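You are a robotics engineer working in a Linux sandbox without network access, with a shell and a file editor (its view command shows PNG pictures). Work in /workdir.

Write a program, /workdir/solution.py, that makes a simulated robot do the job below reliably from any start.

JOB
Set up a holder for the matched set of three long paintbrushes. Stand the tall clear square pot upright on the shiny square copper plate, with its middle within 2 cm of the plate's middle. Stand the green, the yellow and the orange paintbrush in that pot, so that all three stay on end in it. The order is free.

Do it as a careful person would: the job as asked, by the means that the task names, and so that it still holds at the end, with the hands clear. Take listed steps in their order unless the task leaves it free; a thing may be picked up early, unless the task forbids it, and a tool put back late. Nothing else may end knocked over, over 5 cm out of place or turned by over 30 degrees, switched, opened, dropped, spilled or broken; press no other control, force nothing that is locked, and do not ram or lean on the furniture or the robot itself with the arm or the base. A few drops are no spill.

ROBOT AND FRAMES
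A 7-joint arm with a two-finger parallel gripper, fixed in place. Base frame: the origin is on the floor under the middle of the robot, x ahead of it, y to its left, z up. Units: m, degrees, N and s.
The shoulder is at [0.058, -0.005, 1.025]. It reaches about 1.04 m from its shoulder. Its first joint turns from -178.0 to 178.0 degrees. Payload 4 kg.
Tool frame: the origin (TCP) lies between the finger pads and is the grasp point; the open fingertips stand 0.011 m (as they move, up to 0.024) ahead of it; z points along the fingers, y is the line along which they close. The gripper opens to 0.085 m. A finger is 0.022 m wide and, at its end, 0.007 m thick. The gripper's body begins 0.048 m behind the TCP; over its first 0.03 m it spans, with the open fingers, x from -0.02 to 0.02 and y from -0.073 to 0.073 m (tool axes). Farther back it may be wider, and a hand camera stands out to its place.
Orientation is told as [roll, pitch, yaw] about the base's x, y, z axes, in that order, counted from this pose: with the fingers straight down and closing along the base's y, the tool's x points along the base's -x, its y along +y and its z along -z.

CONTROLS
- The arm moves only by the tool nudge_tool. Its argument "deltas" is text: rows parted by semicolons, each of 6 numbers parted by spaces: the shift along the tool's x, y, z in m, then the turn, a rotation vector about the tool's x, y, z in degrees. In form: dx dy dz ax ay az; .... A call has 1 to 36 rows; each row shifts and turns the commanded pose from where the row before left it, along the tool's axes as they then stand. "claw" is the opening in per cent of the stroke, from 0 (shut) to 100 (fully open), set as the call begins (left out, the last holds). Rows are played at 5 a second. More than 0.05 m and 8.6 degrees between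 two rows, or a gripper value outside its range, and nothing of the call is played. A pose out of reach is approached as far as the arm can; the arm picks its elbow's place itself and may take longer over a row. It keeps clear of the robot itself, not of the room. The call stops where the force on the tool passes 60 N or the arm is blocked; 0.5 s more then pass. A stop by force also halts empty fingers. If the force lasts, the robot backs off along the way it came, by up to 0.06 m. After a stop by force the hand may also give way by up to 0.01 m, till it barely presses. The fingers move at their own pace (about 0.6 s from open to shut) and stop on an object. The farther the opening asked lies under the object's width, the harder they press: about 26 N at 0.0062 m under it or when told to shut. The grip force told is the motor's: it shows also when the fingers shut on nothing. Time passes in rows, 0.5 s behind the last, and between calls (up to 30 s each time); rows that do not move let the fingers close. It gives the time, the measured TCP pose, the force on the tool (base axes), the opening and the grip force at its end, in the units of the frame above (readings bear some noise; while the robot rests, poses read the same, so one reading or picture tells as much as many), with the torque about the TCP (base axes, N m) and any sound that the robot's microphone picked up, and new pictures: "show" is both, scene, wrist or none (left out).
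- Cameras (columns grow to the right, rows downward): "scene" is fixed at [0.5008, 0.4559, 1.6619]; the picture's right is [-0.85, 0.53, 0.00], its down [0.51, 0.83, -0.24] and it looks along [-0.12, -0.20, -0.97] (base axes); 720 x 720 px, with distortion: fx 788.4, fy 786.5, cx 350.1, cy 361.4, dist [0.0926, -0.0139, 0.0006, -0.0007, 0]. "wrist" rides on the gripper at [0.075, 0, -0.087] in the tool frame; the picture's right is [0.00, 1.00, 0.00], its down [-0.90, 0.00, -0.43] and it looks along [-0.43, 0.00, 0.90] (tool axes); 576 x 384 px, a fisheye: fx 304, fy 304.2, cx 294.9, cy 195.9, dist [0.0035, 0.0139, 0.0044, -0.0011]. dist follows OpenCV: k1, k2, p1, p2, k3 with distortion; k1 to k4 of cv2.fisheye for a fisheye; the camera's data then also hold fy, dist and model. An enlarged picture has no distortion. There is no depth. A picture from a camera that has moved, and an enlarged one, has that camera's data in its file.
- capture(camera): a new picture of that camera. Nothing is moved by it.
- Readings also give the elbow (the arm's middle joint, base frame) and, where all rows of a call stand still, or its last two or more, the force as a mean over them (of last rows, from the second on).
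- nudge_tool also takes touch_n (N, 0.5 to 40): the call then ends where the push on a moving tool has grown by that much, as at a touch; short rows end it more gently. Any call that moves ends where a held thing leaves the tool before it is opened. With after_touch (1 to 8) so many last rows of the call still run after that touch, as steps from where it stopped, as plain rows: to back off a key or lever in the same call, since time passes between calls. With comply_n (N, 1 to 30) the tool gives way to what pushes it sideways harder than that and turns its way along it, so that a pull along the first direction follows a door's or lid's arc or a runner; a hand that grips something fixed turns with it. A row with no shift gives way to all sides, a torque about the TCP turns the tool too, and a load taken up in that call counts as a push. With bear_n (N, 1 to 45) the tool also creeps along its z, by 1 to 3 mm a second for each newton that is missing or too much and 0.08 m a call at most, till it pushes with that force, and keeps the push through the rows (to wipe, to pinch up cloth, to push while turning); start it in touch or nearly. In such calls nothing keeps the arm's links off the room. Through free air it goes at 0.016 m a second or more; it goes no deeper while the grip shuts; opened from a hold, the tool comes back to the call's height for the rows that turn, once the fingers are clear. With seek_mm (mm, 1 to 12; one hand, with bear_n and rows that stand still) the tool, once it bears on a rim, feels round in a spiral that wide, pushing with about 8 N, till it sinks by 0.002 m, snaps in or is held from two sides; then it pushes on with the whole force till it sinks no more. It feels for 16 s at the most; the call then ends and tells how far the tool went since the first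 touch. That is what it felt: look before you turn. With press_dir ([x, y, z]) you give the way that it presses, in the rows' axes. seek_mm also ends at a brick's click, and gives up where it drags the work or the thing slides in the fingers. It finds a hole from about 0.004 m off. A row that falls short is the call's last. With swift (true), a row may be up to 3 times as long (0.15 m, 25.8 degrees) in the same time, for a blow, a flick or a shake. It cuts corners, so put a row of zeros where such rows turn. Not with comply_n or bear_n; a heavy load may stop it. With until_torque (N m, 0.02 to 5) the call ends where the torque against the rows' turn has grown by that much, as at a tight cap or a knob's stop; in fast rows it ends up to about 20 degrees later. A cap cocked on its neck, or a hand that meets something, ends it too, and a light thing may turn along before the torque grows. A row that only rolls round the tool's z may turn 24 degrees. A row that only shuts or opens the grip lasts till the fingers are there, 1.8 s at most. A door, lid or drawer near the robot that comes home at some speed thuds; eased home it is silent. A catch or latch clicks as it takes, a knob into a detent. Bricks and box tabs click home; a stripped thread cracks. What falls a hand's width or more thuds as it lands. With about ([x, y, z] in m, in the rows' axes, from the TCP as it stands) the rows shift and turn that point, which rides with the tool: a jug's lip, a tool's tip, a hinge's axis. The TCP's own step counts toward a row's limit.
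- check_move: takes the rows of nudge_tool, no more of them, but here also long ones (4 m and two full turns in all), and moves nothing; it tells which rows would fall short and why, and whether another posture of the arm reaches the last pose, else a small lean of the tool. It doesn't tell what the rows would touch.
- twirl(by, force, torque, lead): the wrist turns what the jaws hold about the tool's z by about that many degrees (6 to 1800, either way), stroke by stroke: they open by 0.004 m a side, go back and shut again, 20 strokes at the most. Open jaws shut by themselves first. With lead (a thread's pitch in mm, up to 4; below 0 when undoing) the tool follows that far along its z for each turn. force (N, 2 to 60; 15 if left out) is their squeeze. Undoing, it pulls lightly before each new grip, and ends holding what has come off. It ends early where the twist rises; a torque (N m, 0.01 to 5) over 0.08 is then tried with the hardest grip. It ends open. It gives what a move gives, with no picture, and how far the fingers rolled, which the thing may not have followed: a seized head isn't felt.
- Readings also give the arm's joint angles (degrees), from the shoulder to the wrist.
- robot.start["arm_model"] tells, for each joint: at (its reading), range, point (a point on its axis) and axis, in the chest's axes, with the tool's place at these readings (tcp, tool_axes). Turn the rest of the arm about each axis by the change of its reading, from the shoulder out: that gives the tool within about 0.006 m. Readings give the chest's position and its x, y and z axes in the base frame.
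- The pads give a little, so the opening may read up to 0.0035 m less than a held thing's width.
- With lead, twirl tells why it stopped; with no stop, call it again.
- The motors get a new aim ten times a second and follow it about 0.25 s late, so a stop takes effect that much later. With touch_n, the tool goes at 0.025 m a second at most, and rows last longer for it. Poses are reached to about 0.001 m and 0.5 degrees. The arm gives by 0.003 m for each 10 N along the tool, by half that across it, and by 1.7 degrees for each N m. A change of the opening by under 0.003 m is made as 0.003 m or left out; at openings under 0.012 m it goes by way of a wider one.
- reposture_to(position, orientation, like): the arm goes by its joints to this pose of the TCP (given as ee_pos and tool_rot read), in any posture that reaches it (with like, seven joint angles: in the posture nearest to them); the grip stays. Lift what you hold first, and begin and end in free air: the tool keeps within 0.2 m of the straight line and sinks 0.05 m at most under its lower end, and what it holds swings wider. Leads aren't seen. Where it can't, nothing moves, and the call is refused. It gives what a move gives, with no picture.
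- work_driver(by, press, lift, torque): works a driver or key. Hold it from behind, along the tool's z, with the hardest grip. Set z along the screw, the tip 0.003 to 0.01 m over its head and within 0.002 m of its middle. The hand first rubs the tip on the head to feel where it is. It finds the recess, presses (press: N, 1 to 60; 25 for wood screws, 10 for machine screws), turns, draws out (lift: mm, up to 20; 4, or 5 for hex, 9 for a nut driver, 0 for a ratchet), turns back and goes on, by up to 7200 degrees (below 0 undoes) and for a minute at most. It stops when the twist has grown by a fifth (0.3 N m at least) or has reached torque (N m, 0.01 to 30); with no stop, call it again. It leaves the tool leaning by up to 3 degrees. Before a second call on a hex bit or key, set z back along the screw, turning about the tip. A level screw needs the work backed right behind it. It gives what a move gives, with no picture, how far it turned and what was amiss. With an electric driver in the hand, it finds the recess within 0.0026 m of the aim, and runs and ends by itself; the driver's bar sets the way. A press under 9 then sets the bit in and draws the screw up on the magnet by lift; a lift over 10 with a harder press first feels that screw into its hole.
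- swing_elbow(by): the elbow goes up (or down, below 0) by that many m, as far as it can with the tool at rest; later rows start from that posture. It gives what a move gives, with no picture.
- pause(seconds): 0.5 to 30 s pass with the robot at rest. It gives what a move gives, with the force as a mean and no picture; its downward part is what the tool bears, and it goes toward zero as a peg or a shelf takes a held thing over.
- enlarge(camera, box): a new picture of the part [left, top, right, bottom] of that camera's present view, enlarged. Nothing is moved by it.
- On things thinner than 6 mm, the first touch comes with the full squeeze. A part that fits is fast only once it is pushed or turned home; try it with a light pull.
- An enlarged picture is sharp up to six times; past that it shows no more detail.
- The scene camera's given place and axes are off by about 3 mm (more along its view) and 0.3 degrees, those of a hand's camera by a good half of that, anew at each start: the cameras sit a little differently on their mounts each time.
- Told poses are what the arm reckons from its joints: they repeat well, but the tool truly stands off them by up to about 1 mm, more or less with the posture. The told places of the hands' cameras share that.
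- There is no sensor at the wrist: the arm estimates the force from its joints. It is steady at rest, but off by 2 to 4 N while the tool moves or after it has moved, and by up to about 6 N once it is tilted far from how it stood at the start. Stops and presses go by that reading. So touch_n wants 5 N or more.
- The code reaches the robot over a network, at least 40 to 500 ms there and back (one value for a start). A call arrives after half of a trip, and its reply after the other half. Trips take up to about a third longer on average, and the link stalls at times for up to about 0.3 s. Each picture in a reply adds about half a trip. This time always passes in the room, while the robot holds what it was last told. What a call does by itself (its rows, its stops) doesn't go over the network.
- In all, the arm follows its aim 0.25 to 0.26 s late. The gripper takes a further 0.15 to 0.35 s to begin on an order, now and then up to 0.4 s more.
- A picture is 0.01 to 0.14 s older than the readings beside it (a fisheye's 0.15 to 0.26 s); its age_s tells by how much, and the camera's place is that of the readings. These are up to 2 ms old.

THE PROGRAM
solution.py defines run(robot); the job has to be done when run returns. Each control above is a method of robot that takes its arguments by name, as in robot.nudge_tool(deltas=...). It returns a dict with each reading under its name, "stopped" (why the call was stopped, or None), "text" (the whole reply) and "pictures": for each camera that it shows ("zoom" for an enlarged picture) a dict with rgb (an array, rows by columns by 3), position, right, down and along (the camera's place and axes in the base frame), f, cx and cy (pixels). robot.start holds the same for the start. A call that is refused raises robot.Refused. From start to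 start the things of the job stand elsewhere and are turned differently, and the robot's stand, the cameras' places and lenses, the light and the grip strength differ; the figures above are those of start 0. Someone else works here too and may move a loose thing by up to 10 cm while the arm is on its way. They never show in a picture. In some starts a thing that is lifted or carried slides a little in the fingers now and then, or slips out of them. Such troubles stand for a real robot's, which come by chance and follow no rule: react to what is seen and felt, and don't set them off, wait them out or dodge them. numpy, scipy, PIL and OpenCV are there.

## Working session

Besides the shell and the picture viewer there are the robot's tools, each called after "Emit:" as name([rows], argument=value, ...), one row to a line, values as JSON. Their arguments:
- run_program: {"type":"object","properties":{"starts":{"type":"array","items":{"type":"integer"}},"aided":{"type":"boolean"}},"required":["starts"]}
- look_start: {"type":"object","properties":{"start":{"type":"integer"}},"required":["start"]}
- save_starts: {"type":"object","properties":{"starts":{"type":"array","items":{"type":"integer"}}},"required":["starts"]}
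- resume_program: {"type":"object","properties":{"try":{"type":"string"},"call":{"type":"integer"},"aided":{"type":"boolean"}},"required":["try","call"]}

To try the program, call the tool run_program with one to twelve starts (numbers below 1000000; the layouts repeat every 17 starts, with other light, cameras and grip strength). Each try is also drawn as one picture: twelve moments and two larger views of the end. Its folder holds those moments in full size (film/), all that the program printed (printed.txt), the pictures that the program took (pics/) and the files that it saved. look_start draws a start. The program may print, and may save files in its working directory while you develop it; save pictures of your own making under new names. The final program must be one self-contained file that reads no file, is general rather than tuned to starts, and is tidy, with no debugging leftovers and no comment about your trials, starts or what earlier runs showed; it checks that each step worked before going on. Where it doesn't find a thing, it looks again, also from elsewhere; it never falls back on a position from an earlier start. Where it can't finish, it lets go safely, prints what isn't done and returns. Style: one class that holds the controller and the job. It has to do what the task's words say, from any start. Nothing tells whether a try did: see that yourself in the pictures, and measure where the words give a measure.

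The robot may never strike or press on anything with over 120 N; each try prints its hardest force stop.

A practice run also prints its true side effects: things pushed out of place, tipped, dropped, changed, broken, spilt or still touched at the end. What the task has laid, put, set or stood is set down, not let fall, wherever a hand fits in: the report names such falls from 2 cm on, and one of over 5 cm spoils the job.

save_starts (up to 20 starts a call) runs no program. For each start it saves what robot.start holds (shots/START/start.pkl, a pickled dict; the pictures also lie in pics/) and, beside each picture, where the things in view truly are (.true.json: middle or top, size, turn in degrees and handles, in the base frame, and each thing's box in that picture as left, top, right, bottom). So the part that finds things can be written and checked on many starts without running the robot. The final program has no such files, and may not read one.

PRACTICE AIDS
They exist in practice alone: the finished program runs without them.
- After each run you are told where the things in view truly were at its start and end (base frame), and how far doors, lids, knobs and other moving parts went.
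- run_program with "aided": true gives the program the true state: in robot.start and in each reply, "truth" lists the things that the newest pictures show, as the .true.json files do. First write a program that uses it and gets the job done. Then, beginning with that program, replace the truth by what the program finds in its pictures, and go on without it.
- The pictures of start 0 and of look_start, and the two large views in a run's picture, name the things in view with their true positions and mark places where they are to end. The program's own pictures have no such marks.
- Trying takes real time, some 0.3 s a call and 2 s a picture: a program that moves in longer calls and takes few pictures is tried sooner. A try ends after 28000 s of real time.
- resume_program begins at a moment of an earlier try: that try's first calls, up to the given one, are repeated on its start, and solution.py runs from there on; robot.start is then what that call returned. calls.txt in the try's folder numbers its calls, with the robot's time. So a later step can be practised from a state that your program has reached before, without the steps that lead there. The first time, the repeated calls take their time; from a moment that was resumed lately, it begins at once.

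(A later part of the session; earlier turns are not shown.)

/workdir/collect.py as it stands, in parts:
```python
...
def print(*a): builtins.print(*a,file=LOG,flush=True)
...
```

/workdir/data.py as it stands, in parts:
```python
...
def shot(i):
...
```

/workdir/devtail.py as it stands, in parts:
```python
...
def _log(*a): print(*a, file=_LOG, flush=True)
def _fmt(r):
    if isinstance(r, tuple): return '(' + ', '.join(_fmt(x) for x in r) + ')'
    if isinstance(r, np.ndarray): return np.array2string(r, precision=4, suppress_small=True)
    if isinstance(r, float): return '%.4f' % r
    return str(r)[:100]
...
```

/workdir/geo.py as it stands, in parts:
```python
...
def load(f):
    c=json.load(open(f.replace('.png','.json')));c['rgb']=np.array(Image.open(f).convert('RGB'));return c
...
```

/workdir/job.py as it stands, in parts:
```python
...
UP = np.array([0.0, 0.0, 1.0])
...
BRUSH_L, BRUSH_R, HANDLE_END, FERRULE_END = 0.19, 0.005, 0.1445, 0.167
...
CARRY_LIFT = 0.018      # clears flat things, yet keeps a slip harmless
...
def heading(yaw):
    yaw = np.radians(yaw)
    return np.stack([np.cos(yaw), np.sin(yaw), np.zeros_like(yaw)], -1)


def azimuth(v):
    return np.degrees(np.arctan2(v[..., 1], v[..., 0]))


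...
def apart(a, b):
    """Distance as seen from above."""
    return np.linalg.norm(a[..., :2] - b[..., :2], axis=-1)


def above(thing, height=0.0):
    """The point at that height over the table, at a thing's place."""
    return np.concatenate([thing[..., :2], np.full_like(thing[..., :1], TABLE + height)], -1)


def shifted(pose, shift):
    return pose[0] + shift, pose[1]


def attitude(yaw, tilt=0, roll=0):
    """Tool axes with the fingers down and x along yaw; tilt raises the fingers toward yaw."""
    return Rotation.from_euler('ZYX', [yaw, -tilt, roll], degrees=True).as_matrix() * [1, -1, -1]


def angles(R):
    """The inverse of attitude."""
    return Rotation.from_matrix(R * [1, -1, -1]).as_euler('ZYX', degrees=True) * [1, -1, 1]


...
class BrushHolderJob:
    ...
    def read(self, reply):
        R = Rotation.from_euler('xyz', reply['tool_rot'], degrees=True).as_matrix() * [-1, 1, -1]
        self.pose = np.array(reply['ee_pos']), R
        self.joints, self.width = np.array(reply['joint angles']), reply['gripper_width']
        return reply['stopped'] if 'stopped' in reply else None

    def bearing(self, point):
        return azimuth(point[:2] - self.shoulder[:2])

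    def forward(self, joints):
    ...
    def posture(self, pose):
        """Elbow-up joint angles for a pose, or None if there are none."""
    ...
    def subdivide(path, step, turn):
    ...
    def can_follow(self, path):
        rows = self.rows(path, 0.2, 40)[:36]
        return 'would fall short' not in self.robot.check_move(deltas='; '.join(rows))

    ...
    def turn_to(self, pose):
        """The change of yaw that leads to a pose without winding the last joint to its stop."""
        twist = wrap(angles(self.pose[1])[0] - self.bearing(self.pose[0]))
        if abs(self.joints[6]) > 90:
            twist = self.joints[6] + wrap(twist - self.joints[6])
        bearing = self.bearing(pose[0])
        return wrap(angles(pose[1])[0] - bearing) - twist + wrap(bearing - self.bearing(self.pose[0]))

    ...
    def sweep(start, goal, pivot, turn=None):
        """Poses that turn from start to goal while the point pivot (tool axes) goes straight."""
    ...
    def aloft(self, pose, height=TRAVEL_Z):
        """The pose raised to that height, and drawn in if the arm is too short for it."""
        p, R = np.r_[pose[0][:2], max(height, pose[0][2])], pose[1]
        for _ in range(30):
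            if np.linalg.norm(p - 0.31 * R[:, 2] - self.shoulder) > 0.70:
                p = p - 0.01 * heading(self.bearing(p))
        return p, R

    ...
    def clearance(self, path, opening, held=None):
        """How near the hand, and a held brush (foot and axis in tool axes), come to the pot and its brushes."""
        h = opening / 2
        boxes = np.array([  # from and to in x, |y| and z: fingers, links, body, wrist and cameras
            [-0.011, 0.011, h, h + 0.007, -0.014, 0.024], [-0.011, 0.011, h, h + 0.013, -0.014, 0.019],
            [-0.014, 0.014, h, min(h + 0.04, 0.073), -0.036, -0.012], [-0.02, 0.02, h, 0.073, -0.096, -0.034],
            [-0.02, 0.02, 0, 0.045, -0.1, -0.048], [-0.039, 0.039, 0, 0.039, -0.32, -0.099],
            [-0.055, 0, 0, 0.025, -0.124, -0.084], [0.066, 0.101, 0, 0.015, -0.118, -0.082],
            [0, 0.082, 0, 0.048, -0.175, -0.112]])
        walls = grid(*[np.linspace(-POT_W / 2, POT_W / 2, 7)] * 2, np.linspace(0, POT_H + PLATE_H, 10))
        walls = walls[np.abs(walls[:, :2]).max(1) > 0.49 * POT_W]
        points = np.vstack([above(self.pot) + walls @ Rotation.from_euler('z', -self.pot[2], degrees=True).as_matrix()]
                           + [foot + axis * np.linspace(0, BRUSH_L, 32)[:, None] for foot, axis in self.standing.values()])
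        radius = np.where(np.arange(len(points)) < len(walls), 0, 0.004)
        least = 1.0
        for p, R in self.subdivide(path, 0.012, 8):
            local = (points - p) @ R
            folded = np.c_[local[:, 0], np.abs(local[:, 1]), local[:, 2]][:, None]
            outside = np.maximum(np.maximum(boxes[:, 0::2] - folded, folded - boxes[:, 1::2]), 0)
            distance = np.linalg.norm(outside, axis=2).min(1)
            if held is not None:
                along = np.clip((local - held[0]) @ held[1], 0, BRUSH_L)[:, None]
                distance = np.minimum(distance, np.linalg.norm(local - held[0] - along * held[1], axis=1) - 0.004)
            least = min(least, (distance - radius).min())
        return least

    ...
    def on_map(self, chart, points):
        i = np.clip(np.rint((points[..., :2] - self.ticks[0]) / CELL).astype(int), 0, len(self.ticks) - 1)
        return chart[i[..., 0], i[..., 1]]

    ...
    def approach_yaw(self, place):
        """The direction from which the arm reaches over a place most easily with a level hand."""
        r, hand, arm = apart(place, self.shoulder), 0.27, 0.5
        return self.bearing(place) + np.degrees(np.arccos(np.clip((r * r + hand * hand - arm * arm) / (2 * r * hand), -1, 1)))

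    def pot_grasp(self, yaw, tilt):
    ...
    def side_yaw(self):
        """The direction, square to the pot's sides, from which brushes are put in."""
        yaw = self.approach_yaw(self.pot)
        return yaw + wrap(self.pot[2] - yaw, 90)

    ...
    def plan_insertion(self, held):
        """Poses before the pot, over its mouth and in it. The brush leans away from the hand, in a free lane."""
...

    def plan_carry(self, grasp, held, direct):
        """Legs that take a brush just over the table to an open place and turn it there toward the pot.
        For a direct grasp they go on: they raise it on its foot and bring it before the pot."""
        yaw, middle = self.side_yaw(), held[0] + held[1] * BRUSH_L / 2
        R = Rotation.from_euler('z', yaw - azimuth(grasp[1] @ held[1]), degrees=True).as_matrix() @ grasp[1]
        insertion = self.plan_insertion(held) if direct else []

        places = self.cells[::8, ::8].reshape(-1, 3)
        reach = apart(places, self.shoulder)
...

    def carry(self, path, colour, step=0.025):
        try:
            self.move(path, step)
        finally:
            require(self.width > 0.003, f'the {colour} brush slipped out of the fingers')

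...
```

```bash
cd /workdir && ls runs | tail -20; ls runs/012_start13; grep -v "can_follow" runs/012_start13/log.txt | head -120 | cut -c1-200
```

```text
007_start10
007_start11
007_start12
007_start2
007_start3
007_start4
007_start5
007_start6
007_start7
007_start8
007_start9
008_start3
011_start13
011_start14
011_start15
011_start16
011_start18
011_start25
012_start0
012_start13
calls.txt
film
film.png
log.txt
pics
printed.txt
solution.py
t 0.0 [0.4827 0.2492 1.0068] [180.  -0.   0.] w 0.0851 q [ 17  28 -21  78  10  75 141] F [0.0, 0.0, 0.0] 
t 1.2 [0.483  0.2487 1.0467] [180.  -0.   0.] w 0.0851 q [ 17  27 -22  73  10  82 142] F [1.0, 1.9, -1.0] 
t 6.5 [ 0.4136 -0.0728  1.0204] [40.  0.  0.] w 0.0851 q [-11   9   1 102   0  69  52] F [-0.2, 0.3, -0.2] 
t 7.6 [ 0.4136 -0.0729  1.0193] [40.  0. -0.] w 0.0851 q [-11   9   1 102   0  69  52] F [0.6, 1.4, -0.8] 
    find_pot [] ([ 0.5581  0.5107 86.1258], 0.8551) 0.5s
    find_plate [] ([ 0.2854  0.3441 49.7757], 0.9963) 0.1s
t 9.4 [ 0.4136 -0.0728  1.0194] [40.  0. -0.] w 0.0851 q [-11   9   1 102   0  69  52] F [0.7, 1.4, -0.7] 
t 13.2 [0.2852 0.344  1.0197] [57.  5. -0.] w 0.0851 q [53 12 -4 98  1 65  0] F [1.6, 0.7, -0.4] 
t 14.7 [0.2859 0.344  0.9503] [58.  5.  0.] w 0.0851 q [ 52  17  -5 106   1  52   0] F [0.9, -0.2, -0.1] 
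    find_plate [] ([ 0.2822  0.3436 49.0358], 0.9857) 0.0s
    choose_pot_grasp [] (86.1258, 12) 0.1s
t 16.3 [0.2841 0.3414 1.0201] [58.  5.  0.] w 0.0851 q [52 12 -5 98  1 64  0] F [1.1, 1.3, -0.9] 
t 19.6 [0.5361 0.471  1.019 ] [86. 12.  0.] w 0.0851 q [39 47 -6 41 -4 83 44] F [0.4, 0.4, -0.6] 
t 21.6 [0.5559 0.4914 0.9023] [86. 12.  0.] w 0.0851 q [39 55 -6 47 -4 70 46] F [0.6, 0.9, -1.4] 
    find_pot [] ([ 0.5526  0.5064 -4.7265], 0.8805) 0.1s
t 22.7 [0.551  0.4876 0.9006] [85. 12. -0.] w 0.0851 q [40 54 -4 49 -5 68 45] F [0.8, 0.8, -1.7] 
t 26.1 [0.5531 0.5009 0.8443] [86. 12.  0.] w 0.0851 q [40 58 -4 51 -5 62 46] F [0.3, -1.8, 0.7] stopped in row 14: the force on the tool changed by as much as was ask
    feel [] 0.0318 0.0s
SETBACK the fingers met something on their way to the pot
t 28.2 [0.5372 0.478  1.0194] [86. 12. -0.] w 0.0851 q [40 48 -5 39 -4 84 43] F [1.4, 1.1, -1.5] 
t 31.8 [ 0.4135 -0.0731  1.0202] [40.  0. -0.] w 0.0851 q [-11   9   2 102   0  69  52] F [0.2, 0.5, -1.1] 
t 32.9 [ 0.4139 -0.0728  1.02  ] [40.  0.  0.] w 0.0851 q [-11   9   1 102   0  69  52] F [0.3, 0.6, -1.3] 
    find_pot [] ([ 0.5624  0.5205 62.5283], 0.0394) 0.1s
    find_pot [] ([ 0.4752  0.5284 81.822 ], 0.8963) 0.5s
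    find_plate [] ([ 0.2853  0.3441 49.5483], 0.9972) 0.1s
t 34.8 [ 0.4139 -0.0728  1.0201] [40.  0.  0.] w 0.0851 q [-11   9   1 102   0  69  52] F [0.3, 0.5, -1.3] 
t 38.5 [0.2851 0.3444 1.0199] [57.  5.  0.] w 0.0851 q [52 12 -5 98  1 65  0] F [0.5, 2.7, -0.2] 
t 40.1 [0.2859 0.3432 0.9503] [57.  5.  0.] w 0.0851 q [ 55  17  -2 106   0  52   0] F [2.0, 0.6, 0.4] 
    find_plate [] ([ 0.2828  0.3432 49.5361], 0.9866) 0.0s
    choose_pot_grasp [] (81.8220, 0) 0.0s
t 41.6 [0.2833 0.341  1.0206] [57.  5.  0.] w 0.0851 q [54 12 -3 98  0 65  0] F [0.9, 0.8, -0.1] 
t 44.9 [0.4448 0.4891 1.02  ] [82. -0. -0.] w 0.0851 q [52 47 -1 40  1 93 30] F [-0.5, 0.4, -0.9] 
t 46.9 [0.4744 0.5288 0.902 ] [82. -0.  0.] w 0.0851 q [51 59 -1 37  1 85 30] F [-0.5, -1.0, 0.7] 
    find_pot [] ([ 0.4706  0.5239 81.9674], 0.7995) 0.1s
t 48.0 [0.4703 0.5236 0.9038] [82. -0. -0.] w 0.0851 q [52 57 -1 40  1 82 30] F [0.5, 0.6, -1.6] 
t 52.4 [0.4702 0.5235 0.8121] [82. -0. -0.] w 0.0851 q [51 61 -2 48  2 70 30] F [0.4, 0.1, -1.0] 
    feel [] 0.0011 0.0s
    find_pot [0.012] ([ 0.4706  0.5223 -7.6405], 0.6016) 0.1s
t 54.1 [0.4709 0.5238 0.8135] [82. -0.  0.] w 0.066 q [51 61 -2 48  1 71 30] F [-0.1, 0.1, 0.6] 
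t 55.5 [0.47   0.5234 0.8302] [82. -0. -0.] w 0.066 q [51 60 -1 47  2 72 29] F [2.0, 0.4, -1.5] 
t 59.0 [0.283  0.3426 0.8309] [60. -0.  0.] w 0.066 q [ 60  30   4 111  -3  38   6] F [-0.7, 1.0, -1.7] 
t 62.3 [0.2842 0.3433 0.8156] [60. -0.  0.] w 0.066 q [ 59  32   4 112  -3  36   6] F [0.2, 1.4, 0.4] stopped in row 14: the force on the tool changed by as much as was ask
    feel [0.0015] 0.0058 0.0s
t 63.7 [0.2832 0.3432 0.8156] [60. -0.  0.] w 0.0851 q [ 59  32   4 112  -3  36   6] F [-0.3, 0.6, -0.3] 
t 65.5 [0.2836 0.3431 0.9057] [60.  0.  0.] w 0.0851 q [ 60  23   4 106  -2  51   5] F [0.4, 0.7, -1.9] 
    find_pot [] ([ 0.2833  0.3429 58.7458], 0.8166) 0.1s
t 67.3 [0.283  0.3424 1.02  ] [60.  0.  0.] w 0.0851 q [59 15  3 94 -1 71  4] F [0.6, 1.1, -0.9] 
t 71.3 [ 0.4136 -0.0734  1.0205] [40. -0. -0.] w 0.0851 q [-12   9   0 101   0  70  52] F [1.3, 0.8, -0.9] 
t 72.5 [ 0.4137 -0.0724  1.0191] [40.  0.  0.] w 0.0851 q [-12   9   0 102   0  69  52] F [-0.3, -0.3, -0.9] 
    find_pot [] ([  0.2862   0.3453 -30.0016], 0.8893) 0.1s
    find_pot [] ([ 0.2828  0.3432 59.9   ], 0.8895) 0.1s
    find_plate [] ([ 0.2816  0.3418 49.2945], 0.6795) 0.1s
    find_plate [0.06] ([ 0.2816  0.3417 49.1254], 0.6797) 0.1s
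    find_lying ['green'] ([  0.5615   0.1286 -59.8509], 0.9261) 0.2s
    find_lying ['yellow'] ([  0.4562   0.1172 140.5912], 0.9423) 0.2s
    find_lying ['orange'] ([  0.4605   0.3118 -85.57  ], 0.9371) 0.3s
    choose_brush_grasp ['orange'] ((0.1530, 0, 0), True) 0.0s
t 75.1 [ 0.4137 -0.0724  1.0192] [40.  0.  0.] w 0.0601 q [-12   9   0 102   0  69  52] F [-0.2, -0.3, -0.9] 
t 84.3 [0.4646 0.2538 1.0194] [-85.   0.  -0.] w 0.0601 q [  32   24    1   80    0   76 -117] F [0.4, 0.1, -0.4] 
t 86.7 [0.4652 0.2545 0.815 ] [-86.   0.  -0.] w 0.0601 q [  33   39    2   98   -1   44 -117] F [0.8, 0.8, -0.9] 
    find_lying ['orange'] ([  0.4582   0.31   -86.2571], 0.8986) 0.2s
SETBACK the arm cannot carry the brush from this grasp
t 90.2 [0.4645 0.2538 1.021 ] [-86.   0.   0.] w 0.0601 q [  33   24    1   80    0   76 -118] F [0.2, 0.5, -1.9] 
t 99.5 [ 0.4139 -0.0729  1.0199] [40.  0. -0.] w 0.0601 q [-13   9  -2 102   0  69  51] F [-1.2, -1.0, -0.7] 
t 100.7 [ 0.4135 -0.073   1.0201] [40. -0.  0.] w 0.0601 q [-13   9  -2 101   0  70  52] F [-0.2, 0.5, 0.3] 
    find_pot [] ([ 0.2829  0.3431 60.046 ], 0.8921) 0.1s
    find_plate [] ([ 0.2814  0.3421 48.0616], 0.6787) 0.1s
    find_plate [0.06] ([ 0.2814  0.3421 48.0891], 0.6789) 0.1s
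    find_lying ['green'] ([  0.5616   0.1285 -59.8067], 0.9291) 0.2s
    find_lying ['yellow'] ([  0.4561   0.1173 140.5949], 0.9381) 0.2s
    find_lying ['orange'] ([  0.4604   0.3117 -85.561 ], 0.9364) 0.3s
    choose_brush_grasp ['orange'] ((0.1390, 0, 0), True) 0.0s
t 102.8 [ 0.4135 -0.073   1.0201] [40. -0.  0.] w 0.0601 q [-13   9  -2 101   0  70  52] F [-0.1, 0.5, 0.3] 
t 112.1 [0.4643 0.2681 1.0202] [-86.   0.  -0.] w 0.0601 q [  34   25    1   78    0   76 -119] F [0.5, 0.5, -0.5] 
t 114.5 [0.463  0.2676 0.8149] [-85.   0.   0.] w 0.0601 q [  34   39    1   97   -1   44 -118] F [0.9, 0.8, -0.2] 
    find_lying ['orange'] ([  0.4587   0.3105 -86.3261], 0.9198) 0.2s
SETBACK the arm cannot carry the brush from this grasp
t 118.1 [0.4631 0.2675 1.0202] [-85.  -0.   0.] w 0.0601 q [  34   25    1   79    0   76 -118] F [2.0, 0.9, -0.4] 
t 127.4 [ 0.4134 -0.0729  1.02  ] [40. -0.  0.] w 0.0601 q [-13   9  -2 101   0  69  51] F [0.5, 0.5, -1.0] 
t 128.5 [ 0.4134 -0.0728  1.02  ] [40. -0.  0.] w 0.0601 q [-13   9  -2 101   0  69  52] F [0.6, -0.3, -1.4] 
    find_pot [] ([ 0.2829  0.3432 59.7696], 0.8921) 0.1s
    find_plate [] ([ 0.2815  0.3421 47.9208], 0.6782) 0.1s
    find_plate [0.06] ([ 0.2815  0.3421 48.1261], 0.6782) 0.1s
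    find_lying ['green'] ([  0.5616   0.1286 -59.786 ], 0.9228) 0.2s
    find_lying ['yellow'] ([  0.4562   0.1172 140.6718], 0.9407) 0.2s
    find_lying ['orange'] ([  0.4605   0.3118 -85.5445], 0.9340) 0.3s
    choose_brush_grasp ['yellow'] ((0.1530, 0, 0), True) 0.0s
t 130.7 [ 0.4134 -0.0728  1.02  ] [40. -0.  0.] w 0.0601 q [-13   9  -2 101   0  69  52] F [0.6, -0.2, -1.4] 
t 134.7 [0.4116 0.1537 1.0201] [141.  -0.   0.] w 0.0601 q [ 20  12  -4  98   1  70 116] F [1.5, 0.0, -0.1] 
t 137.1 [0.4111 0.1543 0.8143] [141.  -0.   0.] w 0.0601 q [ 21  30  -3 116   3  33 115] F [0.2, -0.3, -0.1] 
    find_lying ['yellow'] ([  0.4532   0.1173 140.1846], 0.9500) 0.2s
SETBACK the arm cannot carry the brush from this grasp
t 140.8 [0.4111 0.154  1.0213] [141.  -0.   0.] w 0.0601 q [ 20  12  -4  98   1  70 116] F [0.1, 0.2, -0.5] 
t 144.8 [ 0.4138 -0.0736  1.0202] [40.  0.  0.] w 0.0601 q [-12   9   1 101   0  70  52] F [0.3, 0.8, -0.3] 
t 145.9 [ 0.4136 -0.0721  1.0199] [40.  0.  0.] w 0.0601 q [-11   9   1 102   0  69  52] F [-0.3, 0.4, -0.5] 
    find_pot [] ([ 0.2829  0.343  59.8797], 0.8891) 0.1s
    find_plate [] ([ 0.2814  0.342  48.161 ], 0.6816) 0.1s
    find_plate [0.06] ([ 0.2815  0.3419 47.9118], 0.6817) 0.1s
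    find_lying ['green'] ([  0.5616   0.1286 -59.8086], 0.9357) 0.2s
    find_lying ['yellow'] ([  0.4562   0.1173 140.5809], 0.9415) 0.2s
    find_lying ['orange'] ([  0.4604   0.3116 -85.6729], 0.9364) 0.2s
    choose_brush_grasp ['green'] ((0.1530, 0, 0), True) 0.0s
t 148.0 [ 0.4135 -0.0721  1.0199] [40.  0.  0.] w 0.0601 q [-11   9   1 102   0  69  52] F [-0.4, 0.4, -0.6] 
t 154.8 [0.5903 0.0786 1.0201] [-60.   0.  -0.] w 0.0601 q [  8  32   0  67   0  81 -68] F [0.4, 1.1, 0.8] 
t 157.1 [0.5914 0.0787 0.8147] [-60.  -0.   0.] w 0.0601 q [  8  44   1  85  -1  50 -68] F [-0.9, 1.4, -1.1] 
    find_lying ['green'] ([  0.5577   0.1297 -60.59  ], 0.9482) 0.2s
SETBACK the arm cannot carry the brush from this grasp
t 160.7 [0.5916 0.0788 1.0208] [-60.  -0.   0.] w 0.0601 q [  8  32   0  67   0  81 -68] F [1.7, 0.9, 0.3] 
t 167.4 [ 0.4134 -0.0731  1.0198] [40.  0.  0.] w 0.0601 q [-16   9  -4 101   0  69  51] F [-0.1, 2.4, -1.4] 
t 168.6 [ 0.4134 -0.0731  1.0198] [40.  0.  0.] w 0.0601 q [-16   9  -4 101   0  69  51] F [-0.1, 2.4, -1.4] 
    find_pot [] ([ 0.2829  0.3431 59.9381], 0.8934) 0.1s
    find_plate [] ([ 0.2817  0.3421 48.648 ], 0.6808) 0.1s
    find_plate [0.06] ([ 0.2815  0.342  48.1549], 0.6806) 0.1s
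    find_lying ['green'] ([  0.5616   0.1284 -59.8659], 0.9320) 0.2s
    find_lying ['yellow'] ([  0.4562   0.1172 140.6376], 0.9395) 0.2s
    find_lying ['orange'] ([  0.4604   0.3116 -85.6514], 0.9353) 0.3s
    choose_brush_grasp ['orange'] ((0.1530, 0, 0), True) 0.0s
t 170.7 [ 0.4134 -0.0731  1.0198] [40.  0.  0.] w 0.0601 q [-16   9  -4 101   0  69  51] F [-0.2, 2.3, -1.4] 
t 179.9 [0.4645 0.2538 1.0199] [-85.   0.   0.] w 0.0601 q [  32   24    0   80    0   75 -117] F [0.9, -0.2, -1.3] 
t 182.2 [0.4644 0.2547 0.8146] [-86.  -0.   0.] w 0.0601 q [  33   39    1   98   -2   43 -116] F [0.8, 0.8, -0.6] 
```

```bash
cd /workdir && head -70 runs/012_start13/calls.txt | cut -c1-220
```

```text
1 1.2 s nudge_tool
2 6.5 s reposture_to
3 7.6 s nudge_tool
4 7.7 s capture
5 9.4 s nudge_tool
6 13.2 s reposture_to
7 14.7 s nudge_tool
8 14.8 s capture
9 16.3 s nudge_tool
10 19.6 s reposture_to
11 21.6 s nudge_tool
12 21.6 s capture
13 22.7 s nudge_tool
14 26.1 s nudge_tool
15 28.2 s nudge_tool
16 31.8 s reposture_to
17 32.9 s nudge_tool
18 33.0 s capture
19 34.8 s nudge_tool
20 38.5 s reposture_to
21 40.1 s nudge_tool
22 40.1 s capture
23 41.6 s nudge_tool
24 44.9 s reposture_to
25 46.9 s nudge_tool
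26 47.0 s capture
27 48.0 s nudge_tool
28 52.4 s nudge_tool
29 52.4 s capture
30 54.1 s nudge_tool
31 55.5 s nudge_tool
32 59.0 s nudge_tool
33 62.3 s nudge_tool
34 63.7 s nudge_tool
35 65.5 s nudge_tool
36 65.5 s capture
37 67.3 s nudge_tool
38 71.3 s reposture_to
39 72.5 s nudge_tool
40 72.5 s capture
41 75.1 s nudge_tool
42 84.3 s reposture_to
43 86.7 s nudge_tool
44 86.8 s capture
45 87.0 s check_move
46 87.1 s check_move
47 87.2 s check_move
48 87.3 s check_move
49 87.4 s check_move
50 87.4 s check_move
51 87.5 s check_move
52 87.6 s check_move
53 87.7 s check_move
54 87.8 s check_move
55 87.8 s check_move
56 87.9 s check_move
57 90.2 s nudge_tool
58 99.5 s reposture_to
59 100.7 s nudge_tool
60 100.7 s capture
61 102.8 s nudge_tool
62 112.1 s reposture_to
63 114.5 s nudge_tool
64 114.6 s capture
65 114.9 s check_move
66 115.0 s check_move
67 115.0 s check_move
68 115.1 s check_move
69 115.2 s check_move
70 115.3 s check_move
```

```bash
cd /workdir && cat >> devtail.py <<'EOF'
def _can_follow(self, path):
    rows = self.rows(path, 0.2, 40)[:36]
    r = self.robot.check_move(deltas='; '.join(rows))
    ok = 'would fall short' not in r
    if not ok:
        _log('CHECK', r['text'][:900].replace('\n', ' | '))
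        poses = self.subdivide([self.pose, *path], 0.2, 40)[1:]
        if not getattr(self, '_dumped', 0):
            self._dumped = 1
            for i, (p, R) in enumerate(poses):
                q = self.posture((p, R))
                _log('      row', i + 1, _fmt(p), angles(R).round(), None if q is None else q.round())
    return ok
BrushHolderJob.can_follow = _can_follow
EOF
(cat job.py devtail.py; echo "ROUNDS = 3") > solution.py
```

```text
(no output)
```

Emit:
run_program(starts=[13])

```text
start 13: the program ran to its end; ended at 104 s after 65 calls; force stops 0; side effects: none; picture: runs/013_start13/film.png
truly, at the start (base frame, m): clear brush pot middle [0.553, 0.504, 0.779], turned -5.0 degrees; copper plate middle [0.282, 0.34, 0.721], turned 49.0 degrees; paintbrush middle [0.557, 0.129, 0.725], turned -60.0 degrees; clear pot top [0.553, 0.504, 0.724], turned -5.0 degrees; paintbrush middle [0.454, 0.116, 0.725], turned 140.0 degrees; paintbrush middle [0.459, 0.311, 0.725], turned -86.0 degrees; wet plaster plaque middle [0.601, 0.367, 0.724], turned -45.0 degrees; rainbow picture disc middle [0.691, 0.355, 0.721], turned -45.0 degrees; powdered star tile middle [0.672, 0.432, 0.722], turned -45.0 degrees; fish picture disc middle [0.742, 0.304, 0.721], turned -45.0 degrees; badge shell middle [0.739, 0.403, 0.722], turned -45.0 degrees; scratch art board middle [0.779, 0.2, 0.721], turned -45.0 degrees; badge shell middle [0.79, 0.352, 0.722], turned -45.0 degrees; puff paint bottle lid middle [0.476, 0.615, 0.778], turned -45.0 degrees; wooden stylus middle [0.822, 0.242, 0.724], turned -45.0 degrees; dry clay piece middle [0.312, 0.542, 0.73], turned -95.0 degrees
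truly, at the end (base frame, m): clear brush pot middle [0.282, 0.342, 0.781], turned -30.0 degrees; copper plate middle [0.282, 0.34, 0.721], turned 49.0 degrees; paintbrush middle [0.557, 0.129, 0.725], turned -60.0 degrees; clear pot top [0.282, 0.342, 0.726], turned -30.0 degrees; paintbrush middle [0.454, 0.116, 0.725], turned 140.0 degrees; paintbrush middle [0.459, 0.311, 0.725], turned -86.0 degrees
Setback: the arm cannot carry the brush from this grasp. Looking again.
Setback: the arm cannot carry the brush from this grasp. Looking again.
Not done: the green brush is not in the pot; the yellow brush is not in the pot; the orange brush is not in the pot.
```

```bash
cd /workdir && grep -E "CHECK|row " runs/013_start13/log.txt | cut -c1-700 | head -50
```

```text
t 37.6 [0.283  0.3445 0.8144] [59. 12.  0.] w 0.0664 q [ 59  28   4 124 -10  16  13] F [0.8, 2.5, 2.6] stopped in row 14: the force on the tool changed by as much as was ask
CHECK would fall short: row 18, 19, 20 (row 18: joint 6 at its end (1 is at the shoulder); short by 0.004 m and 1.0 degrees; another posture of the arm reaches the last pose)
      row 1 [0.4625 0.2527 0.7446] [-86.  -0.   0.] [  32.   46.   -0.  101.    0.   33. -119.]
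      row 2 [0.4625 0.2527 0.7626] [-86.  -0.   0.] [  32.   44.   -0.  100.    0.   36. -119.]
      row 3 [0.487  0.2245 0.7626] [-86.  -0.   0.] [  27.   45.   -0.   99.    0.   37. -114.]
      row 4 [0.5135 0.2266 0.7626] [-63.  -0.   0.] [ 26.  47.  -0.  94.   0.  40. -89.]
      row 5 [0.5356 0.2373 0.7626] [-39.  -0.   0.] [ 26.  49.  -0.  88.   0.  43. -66.]
      row 6 [0.5502 0.2542 0.7626] [-15.  -0.   0.] [ 27.  51.  -0.  83.   0.  46. -43.]
      row 7 [0.5553 0.2737 0.7626] [ 8. -0.  0.] [ 29.  52.   0.  80.  -0.  48. -21.]
      row 8 [0.5509 0.2918 0.7626] [32. -0.  0.] [31. 53.  0. 79. -0. 49.  1.]
      row 9 [0.5382 0.3047 0.7626] [55. -0.  0.] [32. 52.  0. 80. -0. 48. 23.]
      row 10 [0.52   0.3096 0.7626] [79. -0.  0.] [34. 51. -0. 83.  0. 46. 45.]
      row 11 [0.4999 0.305  0.7626] [103.  -0.   0.] [35. 49. -0. 87.  0. 44. 68.]
      row 12 [0.482  0.291  0.7626] [126.  -0.   0.] [34. 47. -0. 92.  0. 41. 92.]
      row 13 [0.4698 0.269  0.7626] [150.  -0.   0.] [ 33.  45.  -0.  97.   0.  38. 117.]
      row 14 [0.4698 0.269  0.7626] [150.  -0.   0.] [ 33.  45.  -0.  97.   0.  38. 117.]
      row 15 [0.4761 0.2594 0.8013] [152.  15.  -2.] [ 19.  46.  -8.  88.  -9.  54. 132.]
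      row 16 [0.4915 0.2459 0.8361] [154.  30.  -4.] [  9.  52. -12.  75. -14.  74. 140.]
      row 17 [0.5151 0.2301 0.8646] [155.  45.  -6.] [  4.  62. -14.  55. -19.  96. 142.]
      row 18 [0.5455 0.2134 0.8849] [157.  60.  -8.] None
      row 19 [0.5805 0.1972 0.8956] [159.  75.  -9.] None
      row 20 [0.4656 0.2424 0.8956] [159.  75.  -9.] [ -4.  78. -37.  48. -18. 111. 130.]
      row 21 [0.3507 0.2875 0.8956] [159.  75.  -9.] [ 21.  62.  12.  81. -50. 108. 162.]
      row 22 [0.3507 0.2875 1.0106] [159.  75.  -9.] [ 14.  50.   0.  80. -46. 111. 148.]
      row 23 [0.2641 0.3376 1.0106] [159.  75.  -9.] [ 33.  44.  17.  96. -56. 109. 157.]
      row 24 [0.2672 0.3289 0.8786] [159.  75.  -9.] [ 28.  59.  11.  96. -54.  98. 168.]
CHECK would fall short: row 18, 19, 20 (row 18: joint 6 at its end (1 is at the shoulder); short by 0.014 m and 5.0 degrees; another posture of the arm reaches the last pose)
CHECK would fall short: row 18, 19, 20 (row 18: joint 6 at its end (1 is at the shoulder); short by 0.014 m and 5.0 degrees; another posture of the arm reaches the last pose)
CHECK would fall short: row 18, 19, 20 (row 18: joint 6 at its end (1 is at the shoulder); short by 0.02 m and 8.0 degrees; another posture of the arm reaches the last pose)
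CHECK would fall short: row 18, 19, 20 (row 18: joint 6 at its end (1 is at the shoulder); short by 0.013 m and 5.0 degrees; another posture of the arm reaches the last pose)
CHECK would fall short: row 18, 19, 20 (row 18: joint 6 at its end (1 is at the shoulder); short by 0.022 m and 8.0 degrees; another posture of the arm reaches the last pose)
CHECK would fall short: row 18, 19, 20 (row 18: joint 6 at its end (1 is at the shoulder); short by 0.004 m and 1.0 degrees; another posture of the arm reaches the last pose)
CHECK would fall short: row 18, 19, 20 (row 18: joint 6 at its end (1 is at the shoulder); short by 0.021 m and 8.0 degrees; another posture of the arm reaches the last pose)
CHECK would fall short: row 18, 19, 20 (row 18: joint 6 at its end (1 is at the shoulder); short by 0.032 m and 11.0 degrees; another posture of the arm reaches the last pose)
CHECK would fall short: row 18, 19, 20 (row 18: joint 6 at its end (1 is at the shoulder); short by 0.024 m and 8.0 degrees; another posture of the arm reaches the last pose)
CHECK would fall short: row 19, 20 (row 19: joint 6 at its end (1 is at the shoulder); short by 0.034 m and 12.0 degrees; another posture of the arm reaches the last pose)
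CHECK would fall short: row 18, 19, 20 (row 18: joint 6 at its end (1 is at the shoulder); short by 0.034 m and 12.0 degrees; another posture of the arm reaches the last pose)
CHECK would fall short: row 18, 19, 20 (row 18: joint 6 at its end (1 is at the shoulder); short by 0.006 m and 2.0 degrees; another posture of the arm reaches the last pose)
CHECK would fall short: row 18, 19, 20 (row 18: joint 6 at its end (1 is at the shoulder); short by 0.015 m and 6.0 degrees; another posture of the arm reaches the last pose)
CHECK would fall short: row 18, 19, 20 (row 18: joint 6 at its end (1 is at the shoulder); short by 0.013 m and 6.0 degrees; another posture of the arm reaches the last pose)
CHECK would fall short: row 18, 19, 20 (row 18: joint 6 at its end (1 is at the shoulder); short by 0.023 m and 9.0 degrees; another posture of the arm reaches the last pose)
CHECK would fall short: row 19, 20 (row 19: joint 6 at its end (1 is at the shoulder); short by 0.032 m and 13.0 degrees; another posture of the arm reaches the last pose)
CHECK would fall short: row 18, 19, 20 (row 18: joint 6 at its end (1 is at the shoulder); short by 0.023 m and 9.0 degrees; another posture of the arm reaches the last pose)
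CHECK would fall short: row 18, 19, 20 (row 18: joint 6 at its end (1 is at the shoulder); short by 0.005 m and 2.0 degrees; another posture of the arm reaches the last pose)
CHECK would fall short: row 18, 19, 20 (row 18: joint 6 at its end (1 is at the shoulder); short by 0.023 m and 9.0 degrees; another posture of the arm reaches the last pose)
CHECK would fall short: row 18, 19, 20 (row 18: joint 6 at its end (1 is at the shoulder); short by 0.032 m and 13.0 degrees; another posture of the arm reaches the last pose)
CHECK would fall short: row 18, 19, 20 (row 18: joint 6 at its end (1 is at the shoulder); short by 0.024 m and 9.0 degrees; another posture of the arm reaches the last pose)
CHECK would fall short: row 19, 20 (row 19: joint 6 at its end (1 is at the shoulder); short by 0.032 m and 13.0 degrees; another posture of the arm reaches the last pose)
CHECK would fall short: row 18, 19, 20 (row 18: joint 6 at its end (1 is at the shoulder); short by 0.033 m and 13.0 degrees; another posture of the arm reaches the last pose)
```

```bash
cd /workdir && cat data.py | head -30; cat > kin.py <<'EOF'
import numpy as np, pickle, job
from job import *
class R_:
    class Refused(Exception): pass
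def make(i):
    r = R_(); r.start = pickle.load(open(f'shots/{i}/start.pkl','rb'))
    return BrushHolderJob(r)
if __name__ == '__main__':
    J = make(13)
    print(J.joint_range, J.shoulder)
    held = (np.array([-0.153,0,0.0196]), np.array([1.,0,0]))
    for r in (0.36,0.40,0.45,0.5,0.55,0.6,0.65,0.7,0.75):
        print('r', r, 'formula', round(J.approach_yaw(J.shoulder+r*heading(40.))-40))
        for psi in range(0,111,15):
            J.pot = np.r_[J.shoulder[:2]+r*heading(40.)[:2], 40+psi]
            J.side_yaw = lambda: 40.+psi
            J.standing = {}
            path = J.plan_insertion(held)
            low = shifted(path[0], -UP*0.115)
            qs = [J.posture(p) for p in (low,*path)]
            print('   ', psi, *[('None'.ljust(30) if q is None else np.array2string(q.round().astype(int)).ljust(30)) for q in (qs[0],qs[2],qs[3])])
EOF
python3 kin.py
```

```text
import pickle,json,numpy as np
def hd(a): a=np.radians(a); return np.array([np.cos(a),np.sin(a),0])
def shot(i):
    s=pickle.load(open(f'shots/{i}/start.pkl','rb'))
    T=json.load(open(f'shots/{i}/pics/000_scene.true.json'))['things']
    W=json.load(open(f'shots/{i}/pics/000_wrist.true.json'))['things']
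    def parse(T):
        o={'b':[]}
        for t in T:
            if t['name']=='clear brush pot': o['pot']=(np.array(t['centre'])-[0,0,.059],t['yaw'])
            if t['name']=='copper plate': o['plate']=(np.array(t['centre']),t['yaw'])
            if t['name']=='paintbrush' and t['size'][0]>.18: o['b'].append((np.array(t['centre'])-.095*hd(t['yaw']),hd(t['yaw'])))
        return o
    return s,parse(T),parse(W)
[[-175.  175.]
 [-126.  126.]
 [-175.  175.]
 [   2.  145.]
 [-175.  175.]
 [-117.  117.]
 [-175.  175.]] [ 0.06170204 -0.00507536  1.0248    ]
r 0.36 formula 104
    0 None                           None                           None                          
    15 None                           None                           None                          
    30 None                           None                           None                          
    45 [ -37   52   -3  139  -63   68 -169] None                           None                          
    60 [-39  53 -19 122 -47  67 168]  [  6  31  22 131 -68  93 169]  [  -2   54   14  132  -72   84 -168]
    75 [-17  54   1 107 -47  89 169]  [ 12  36  26 119 -60 102 167]  [-24  57 -22 118 -47  64 164] 
    90 [ -2  58  12  92 -45 104 169]  [ 14  41  22 106 -53 108 165]  [ -4  56  -2 106 -46  86 168] 
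    105 [  1  63   5  76 -38 111 162]  [ 12  44  10  94 -44 111 160]  [  8  59   6  94 -41  99 169] 
r 0.4 formula 95
    0 None                           None                           None                          
    15 None                           None                           None                          
    30 None                           None                           None                          
    45 [ -23   51    5  136  -71   76 -169] [-13  28  -8 139 -85  72 169]  [-51  85 -63 139  67  -8  41] 
    60 [-30  53 -14 119 -54  71 168]  [ 13  33  25 127 -73  94 165]  [-36  64 -40 126 -57  42 166] 
    75 [ -7  55  10 103 -54  95 169]  [ 12  38  20 113 -64 100 161]  [ -9  55  -8 113 -57  75 168] 
    90 [  2  60  13  85 -50 107 165]  [ 14  43  18 100 -56 108 159]  [  7  58   9 100 -53  95 169] 
    105 [  0  67  -4  67 -37 111 153]  [ 11  47   5  87 -46 111 153]  [ 15  62  14  87 -47 106 168] 
r 0.45 formula 84
    0 None                           None                           None                          
    15 None                           None                           None                          
    30 None                           None                           None                          
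    45 [-63  84 -70 131  -2  16 108]  [ 12  30  16 133 -91  82 164]  [  -1   54    0  134  -97   76 -169]
    60 [-16  52  -3 114 -63  78 169]  [ 11  35  16 120 -77  89 158]  [-22  59 -28 119 -67  54 169] 
    75 [ -3  57  10  96 -58  96 163]  [ 12  40  15 105 -67  98 154]  [  4  56   5 106 -65  86 167] 
    90 [  3  63  10  76 -53 108 157]  [ 15  46  15  91 -60 108 151]  [ 10  60   9  91 -57  97 163] 
    105 [ -3  73 -18  54 -32 111 139]  [ 10  52  -1  76 -48 111 144]  [ 15  65  11  76 -50 108 160] 
r 0.5 formula 74
    0 None                           None                           None                          
    15 None                           None                           None                          
    30 None                           [-37  64 -82 136   2 -25  69]  [-24  71 -47 138  41 -48  48] 
    45 [-55  85 -71 125  -3  14 106]  [  9  32   5 126 -95  74 159]  [-39  85 -68 125  72  -7  29] 
    60 [ -7  54   3 108 -69  83 166]  [ 10  37   9 112 -80  85 152]  [ -4  56 -10 112 -77  69 168] 
    75 [ -1  59   7  88 -61  96 156]  [ 12  43  10  97 -70  96 147]  [  6  58   2  97 -67  85 160] 
    90 [  4  67   8  66 -56 109 149]  [ 15  50  12  81 -63 108 144]  [ 11  63   6  81 -59  98 155] 
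    105 None                           [  8  58  -9  63 -47 111 134]  [ 16  69   8  64 -53 111 151] 
r 0.55 formula 65
    0 None                           [ 18  32 -33 139 -12 -65  22]  None                          
    15 None                           [ 15  29 -16 137  26 -59   3]  [ 11  59 -21 139  24 -80  26] 
    30 [   2   52    5  139 -111   82 -169] [-31  65 -79 128   3 -22  68]  [-20  71 -50 130  39 -42  45] 
    45 [-33  61 -40 120 -75  42 169]  [  5  35  -6 118 -96  66 155]  [-33  85 -69 118  91  -6   7] 
    60 [ -5  55  -1 101 -71  81 159]  [ 10  40   3 103 -81  80 146]  [ -1  58 -12 104 -77  67 161] 
    75 [  1  62   4  79 -63  95 149]  [ 13  47   7  87 -71  94 140]  [  7  61  -1  88 -68  84 153] 
    90 [  6  72   5  53 -59 111 140]  [ 15  55   8  70 -66 107 136]  [ 12  67   4  70 -61  99 147] 
    105 None                           [  6  66 -24  48 -41 110 122]  [ 13  75  -3  49 -50 111 139] 
r 0.6 formula 56
    0 None                           [ 42  30   0 131  -3 -56   4]  [ 44  54   0 132  -4 -81   2] 
    15 None                           [  9  34 -27 128  22 -50   9]  [ 21  55 -10 130  24 -75  13] 
    30 [  -8   53  -17  131 -116   64 -169] [-26  65 -77 120   3 -19  67]  [-20  76 -58 122  33 -33  51] 
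    45 [-16  56 -23 113 -84  56 167]  [  4  39 -14 109 -94  59 150]  [-27  85 -69 109 -64   7 159] 
    60 [ -3  58  -4  93 -72  79 153]  [ 11  44  -1  94 -81  77 140]  [  1  60 -15  95 -76  65 154] 
    75 [  3  66   1  69 -65  95 142]  [ 14  52   4  77 -72  93 133]  [  9  64  -4  78 -68  84 145] 
    90 [  5  79  -3  36 -58 111 127]  [ 15  61   6  56 -68 108 127]  [ 13  72   2  57 -62 101 138] 
    105 None                           None                           None                          
r 0.65 formula 46
    0 None                           [ 42  33   0 122  -3 -50   4]  [ 43  54   0 123  -4 -72   2] 
    15 [ 11  53 -14 136  30 -76  17]  [  5  40 -36 119  18 -43  16]  [ 19  56 -17 121  23 -65  14] 
    30 [-34  84 -71 122  15 -18  77]  [-20  66 -75 111   3 -15  66]  [-18  80 -63 113  27 -26  57] 
    45 [-15  59 -29 105 -82  51 161]  [  4  44 -18 100 -92  54 144]  [-22  85 -69 100 -43   9 136] 
    60 [ -1  61  -7  84 -72  77 146]  [ 12  49  -3  84 -80  75 133]  [  3  63 -16  85 -74  64 147] 
    75 [  4  71  -1  56 -66  95 133]  [ 14  57   2  64 -73  92 126]  [ 10  69  -5  66 -67  85 137] 
    90 None                           [ 16  68   3  38 -70 109 116]  [ 14  79   0  39 -64 104 127] 
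    105 None                           None                           None                          
r 0.7 formula 34
    0 [ 41  51  -1 132  -3 -77   3]  [ 42  37   0 112  -3 -44   4]  [ 43  55   0 114  -3 -63   3] 
    15 [  9  54 -21 127  27 -66  17]  [  4  46 -42 110  14 -36  24]  [ 16  58 -23 112  22 -56  16] 
    30 [-29  85 -72 114  12 -15  78]  [-15  67 -73 101   4 -11  66]  [-14  84 -67 103  21 -19  64] 
    45 [-12  62 -31  96 -79  48 154]  [  6  48 -21  90 -87  50 137]  [-16  85 -69  91 -31  13 123] 
    60 [  1  65  -9  73 -71  76 138]  [ 13  54  -6  73 -78  73 126]  [  6  67 -17  74 -72  64 139] 
    75 [  7  77  -2  40 -66  97 123]  [ 15  63   0  49 -72  92 117]  [ 13  74  -6  51 -67  86 128] 
    90 None                           None                           None                          
    105 None                           None                           None                          
r 0.75 formula 18
    0 [ 41  51  -1 122  -3 -68   4]  [ 42  41   0 103  -3 -38   4]  [ 42  57   0 104  -3 -55   3] 
    15 [  8  56 -27 118  26 -57  19]  [  4  52 -47 100   9 -29  33]  [ 14  62 -29 102  21 -47  20] 
    30 [-24  85 -73 105  12 -11  77]  [-10  69 -72  91   4  -6  66]  [-10  85 -69  93  21 -13  63] 
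    45 [ -7  65 -31  87 -76  47 146]  [  9  53 -21  78 -82  49 129]  [ -5  76 -51  80 -62  28 140] 
    60 [  4  69 -10  61 -70  76 130]  [ 15  59  -7  59 -75  73 118]  [ 10  72 -17  61 -69  65 130] 
    75 None                           [ 17  73  -2  27 -72  94 104]  [ 15  83  -6  30 -67  89 116] 
    90 None                           None                           None                          
    105 None                           None                           None                          
```

```bash
cd /workdir && python3 - <<'EOF'
import json,glob,pickle,numpy as np
for i in range(17):
    s=pickle.load(open(f'shots/{i}/start.pkl','rb'))
    t=json.load(open(glob.glob(f'shots/{i}/pics/*scene*.true.json')[0]))
    things = t if isinstance(t,list) else t.get('things',t)
    import job
    from kin import make
    J=make(i)
    out=[]
    for th in things:
        n=th.get('name') or th.get('what')
        if n in('copper plate','clear brush pot','paintbrush'):
            m=np.array(th.get('middle'))
            out.append('%s r%.2f b%.0f'%(n[:6],job.apart(m,J.shoulder),J.bearing(m)))
    print(i,'work %.0f'%J.work_bearing,' | '.join(out))
EOF
```

```text
Traceback (most recent call last):
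  File "<stdin>", line 14, in <module>
  File "/workdir/job.py", line 59, in apart
    return np.linalg.norm(a[..., :2] - b[..., :2], axis=-1)
                          ~^^^^^^^^^
IndexError: too many indices for array: array is 0-dimensional, but 1 were indexed
```

```bash
cd /workdir && python3 - <<'EOF'
import numpy as np, job
from data import shot
from kin import make
for i in range(17):
    s,T,W=shot(i)
    J=make(i)
    f=lambda m:'r%.2f b%.0f'%(job.apart(m,J.shoulder),J.bearing(m))
    print(i,'work %.0f'%J.work_bearing,'plate',f(T['plate'][0]) if 'plate' in T else None,'pot',f(T['pot'][0]) if 'pot' in T else None,' | '.join(f(a+.095*b) for a,b in T['b']))
EOF
```

```text
0 work 39 plate r0.55 b51 pot r0.68 b59 r0.53 b20 | r0.55 b39 | r0.66 b27
1 work 35 plate r0.53 b64 pot r0.49 b53 r0.38 b34 | r0.59 b25 | r0.57 b14
2 work 21 plate r0.38 b54 pot r0.57 b49 r0.45 b31 | r0.53 b24 | r0.56 b26
3 work 45 plate r0.50 b57 pot r0.42 b59 r0.34 b50 | r0.54 b15 | r0.51 b37
4 work 51 plate r0.50 b55 pot r0.68 b50 r0.58 b36 | r0.52 b16 | r0.41 b46
5 work 40 plate r0.49 b57 pot r0.63 b60 r0.62 b43 | r0.48 b27 | r0.72 b25
6 work 49 plate r0.53 b51 pot r0.78 b50 r0.47 b43 | r0.59 b17 | r0.61 b43
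7 work 21 plate r0.39 b67 pot r0.55 b55 r0.50 b13 | r0.43 b35 | r0.58 b34
8 work 44 plate r0.48 b67 pot r0.67 b52 r0.38 b31 | r0.61 b24 | r0.57 b39
9 work 45 plate r0.38 b57 pot r0.65 b48 r0.43 b27 | r0.46 b36 | r0.58 b15
10 work 42 plate r0.58 b63 pot r0.68 b56 r0.60 b11 | r0.68 b38 | r0.66 b24
11 work 48 plate r0.47 b65 pot r0.65 b51 r0.44 b31 | r0.61 b19 | r0.54 b45
12 work 50 plate r0.57 b52 pot r0.78 b53 r0.47 b40 | r0.57 b19 | r0.73 b20
13 work 38 plate r0.41 b57 pot r0.71 b46 r0.51 b15 | r0.41 b17 | r0.51 b39
14 work 32 plate r0.44 b60 pot r0.67 b52 r0.46 b17 | r0.56 b37 | r0.59 b21
15 work 42 plate r0.58 b59 pot r0.67 b50 r0.57 b14 | r0.41 b36 | r0.57 b39
16 work 43 plate r0.56 b55 pot r0.82 b52 r0.47 b15 | r0.50 b26 | r0.56 b28
```

```bash
cd /workdir && python3 - <<'EOF'
s=open('job.py').read()
s=s.replace('''        return azimuth(point[:2] - self.shoulder[:2])
''','''        return azimuth(point[..., :2] - self.shoulder[:2])
''')
s=s.replace('''        r, hand, arm = apart(place, self.shoulder), 0.27, 0.5
        return self.bearing(place) + np.degrees(np.arccos(np.clip((r * r + hand * hand - arm * arm) / (2 * r * hand), -1, 1)))
''','''        return self.bearing(place) + np.interp(apart(place, self.shoulder), [0.36, 0.5, 0.65], [88, 74, 60])
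''')
a=s.index('    def plan_carry(')
b=s.index('    def carry(')
s=s[:a]+'''    def staging_places(self, direct):
        """Places (x, y, yaw) for a brush near the pot, well inside the table and clear of things; the best first."""
        feet = self.cells[::8, ::8].reshape(-1, 3)
        feet = feet[(np.abs(apart(feet, self.shoulder) - 0.55) < 0.13) & (self.on_map(self.margin, feet) > 0)]
        yaws = self.approach_yaw(feet)
        strips = feet[:, None] + heading(yaws)[:, None] * np.linspace(0, BRUSH_L, 15)[:, None]
        middles = strips.mean(1)
        cost = (4 * np.maximum(0.16 - self.on_map(self.margin, middles), 0)
                + (4 if direct else 30) * np.maximum(0.03 - self.on_map(self.room, strips), 0).mean(1)
                + 10 * (apart(strips, self.pot).min(1) < 0.1)
                + apart(middles, above(self.pot) - 0.24 * heading(self.side_yaw())))
        ranked = np.c_[middles[:, :2], yaws][np.argsort(cost)]
        return ranked[np.arange(int(np.sqrt(len(ranked) / 2))) ** 2]

    def plan_carry(self, grasp, held, direct):
        """Legs that take a brush just over the table to a staging place and turn it there.
        For a direct grasp they go on: they raise it on its foot and bring it before the pot."""
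        middle = held[0] + held[1] * BRUSH_L / 2
        insertion = self.plan_insertion(held) if direct else []
        least_room = min(0.012, self.clearance([grasp], 0.009, held) - 0.003)
        for lift, place in itertools.product((CARRY_LIFT, 0.2), self.staging_places(direct)):
            start = self.aloft(shifted(grasp, UP * lift), 0) if lift > CARRY_LIFT else shifted(grasp, UP * lift)
            R = about_vertical(place[2] - azimuth(grasp[1] @ held[1])) @ grasp[1]
            level = above(place, BRUSH_R + CARRY_LIFT) - R @ middle, R
            over = shifted(level, UP * (lift - CARRY_LIFT))
            away = shifted(start, 0.4 * (over[0] + R @ middle - start[0] - start[1] @ middle))
            legs = [[start], [away, *self.sweep(away, over, middle, self.turn_to(over)), level]]
            if direct:
                before, raised = insertion[0], about_vertical(place[2] - self.side_yaw()) @ insertion[0][1]
                upright = level[0] + R @ held[0] - raised @ held[0], raised
                low = np.r_[before[0][:2], upright[0][2]], before[1]
                legs += [self.sweep(level, upright, held[0]), [*self.sweep(upright, low, held[0]), before]]
            path = [grasp] + [pose for leg in legs for pose in leg]
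            if self.clearance(path, 0.009, held) > least_room and self.can_follow(path + insertion[1:]):
                return legs
        raise RuntimeError('the arm finds no way to carry the brush from this grasp')

'''+s[b:]
s=s.replace('''def attitude(yaw''','''def about_vertical(yaw):
    return Rotation.from_euler('z', yaw, degrees=True).as_matrix()


def attitude(yaw''')
s=s.replace("walls @ Rotation.from_euler('z', -self.pot[2], degrees=True).as_matrix()]","walls @ about_vertical(-self.pot[2])]")
open('job.py','w').write(s)
EOF
cat job.py devtail.py > solution.py
```

```text
(no output)
```

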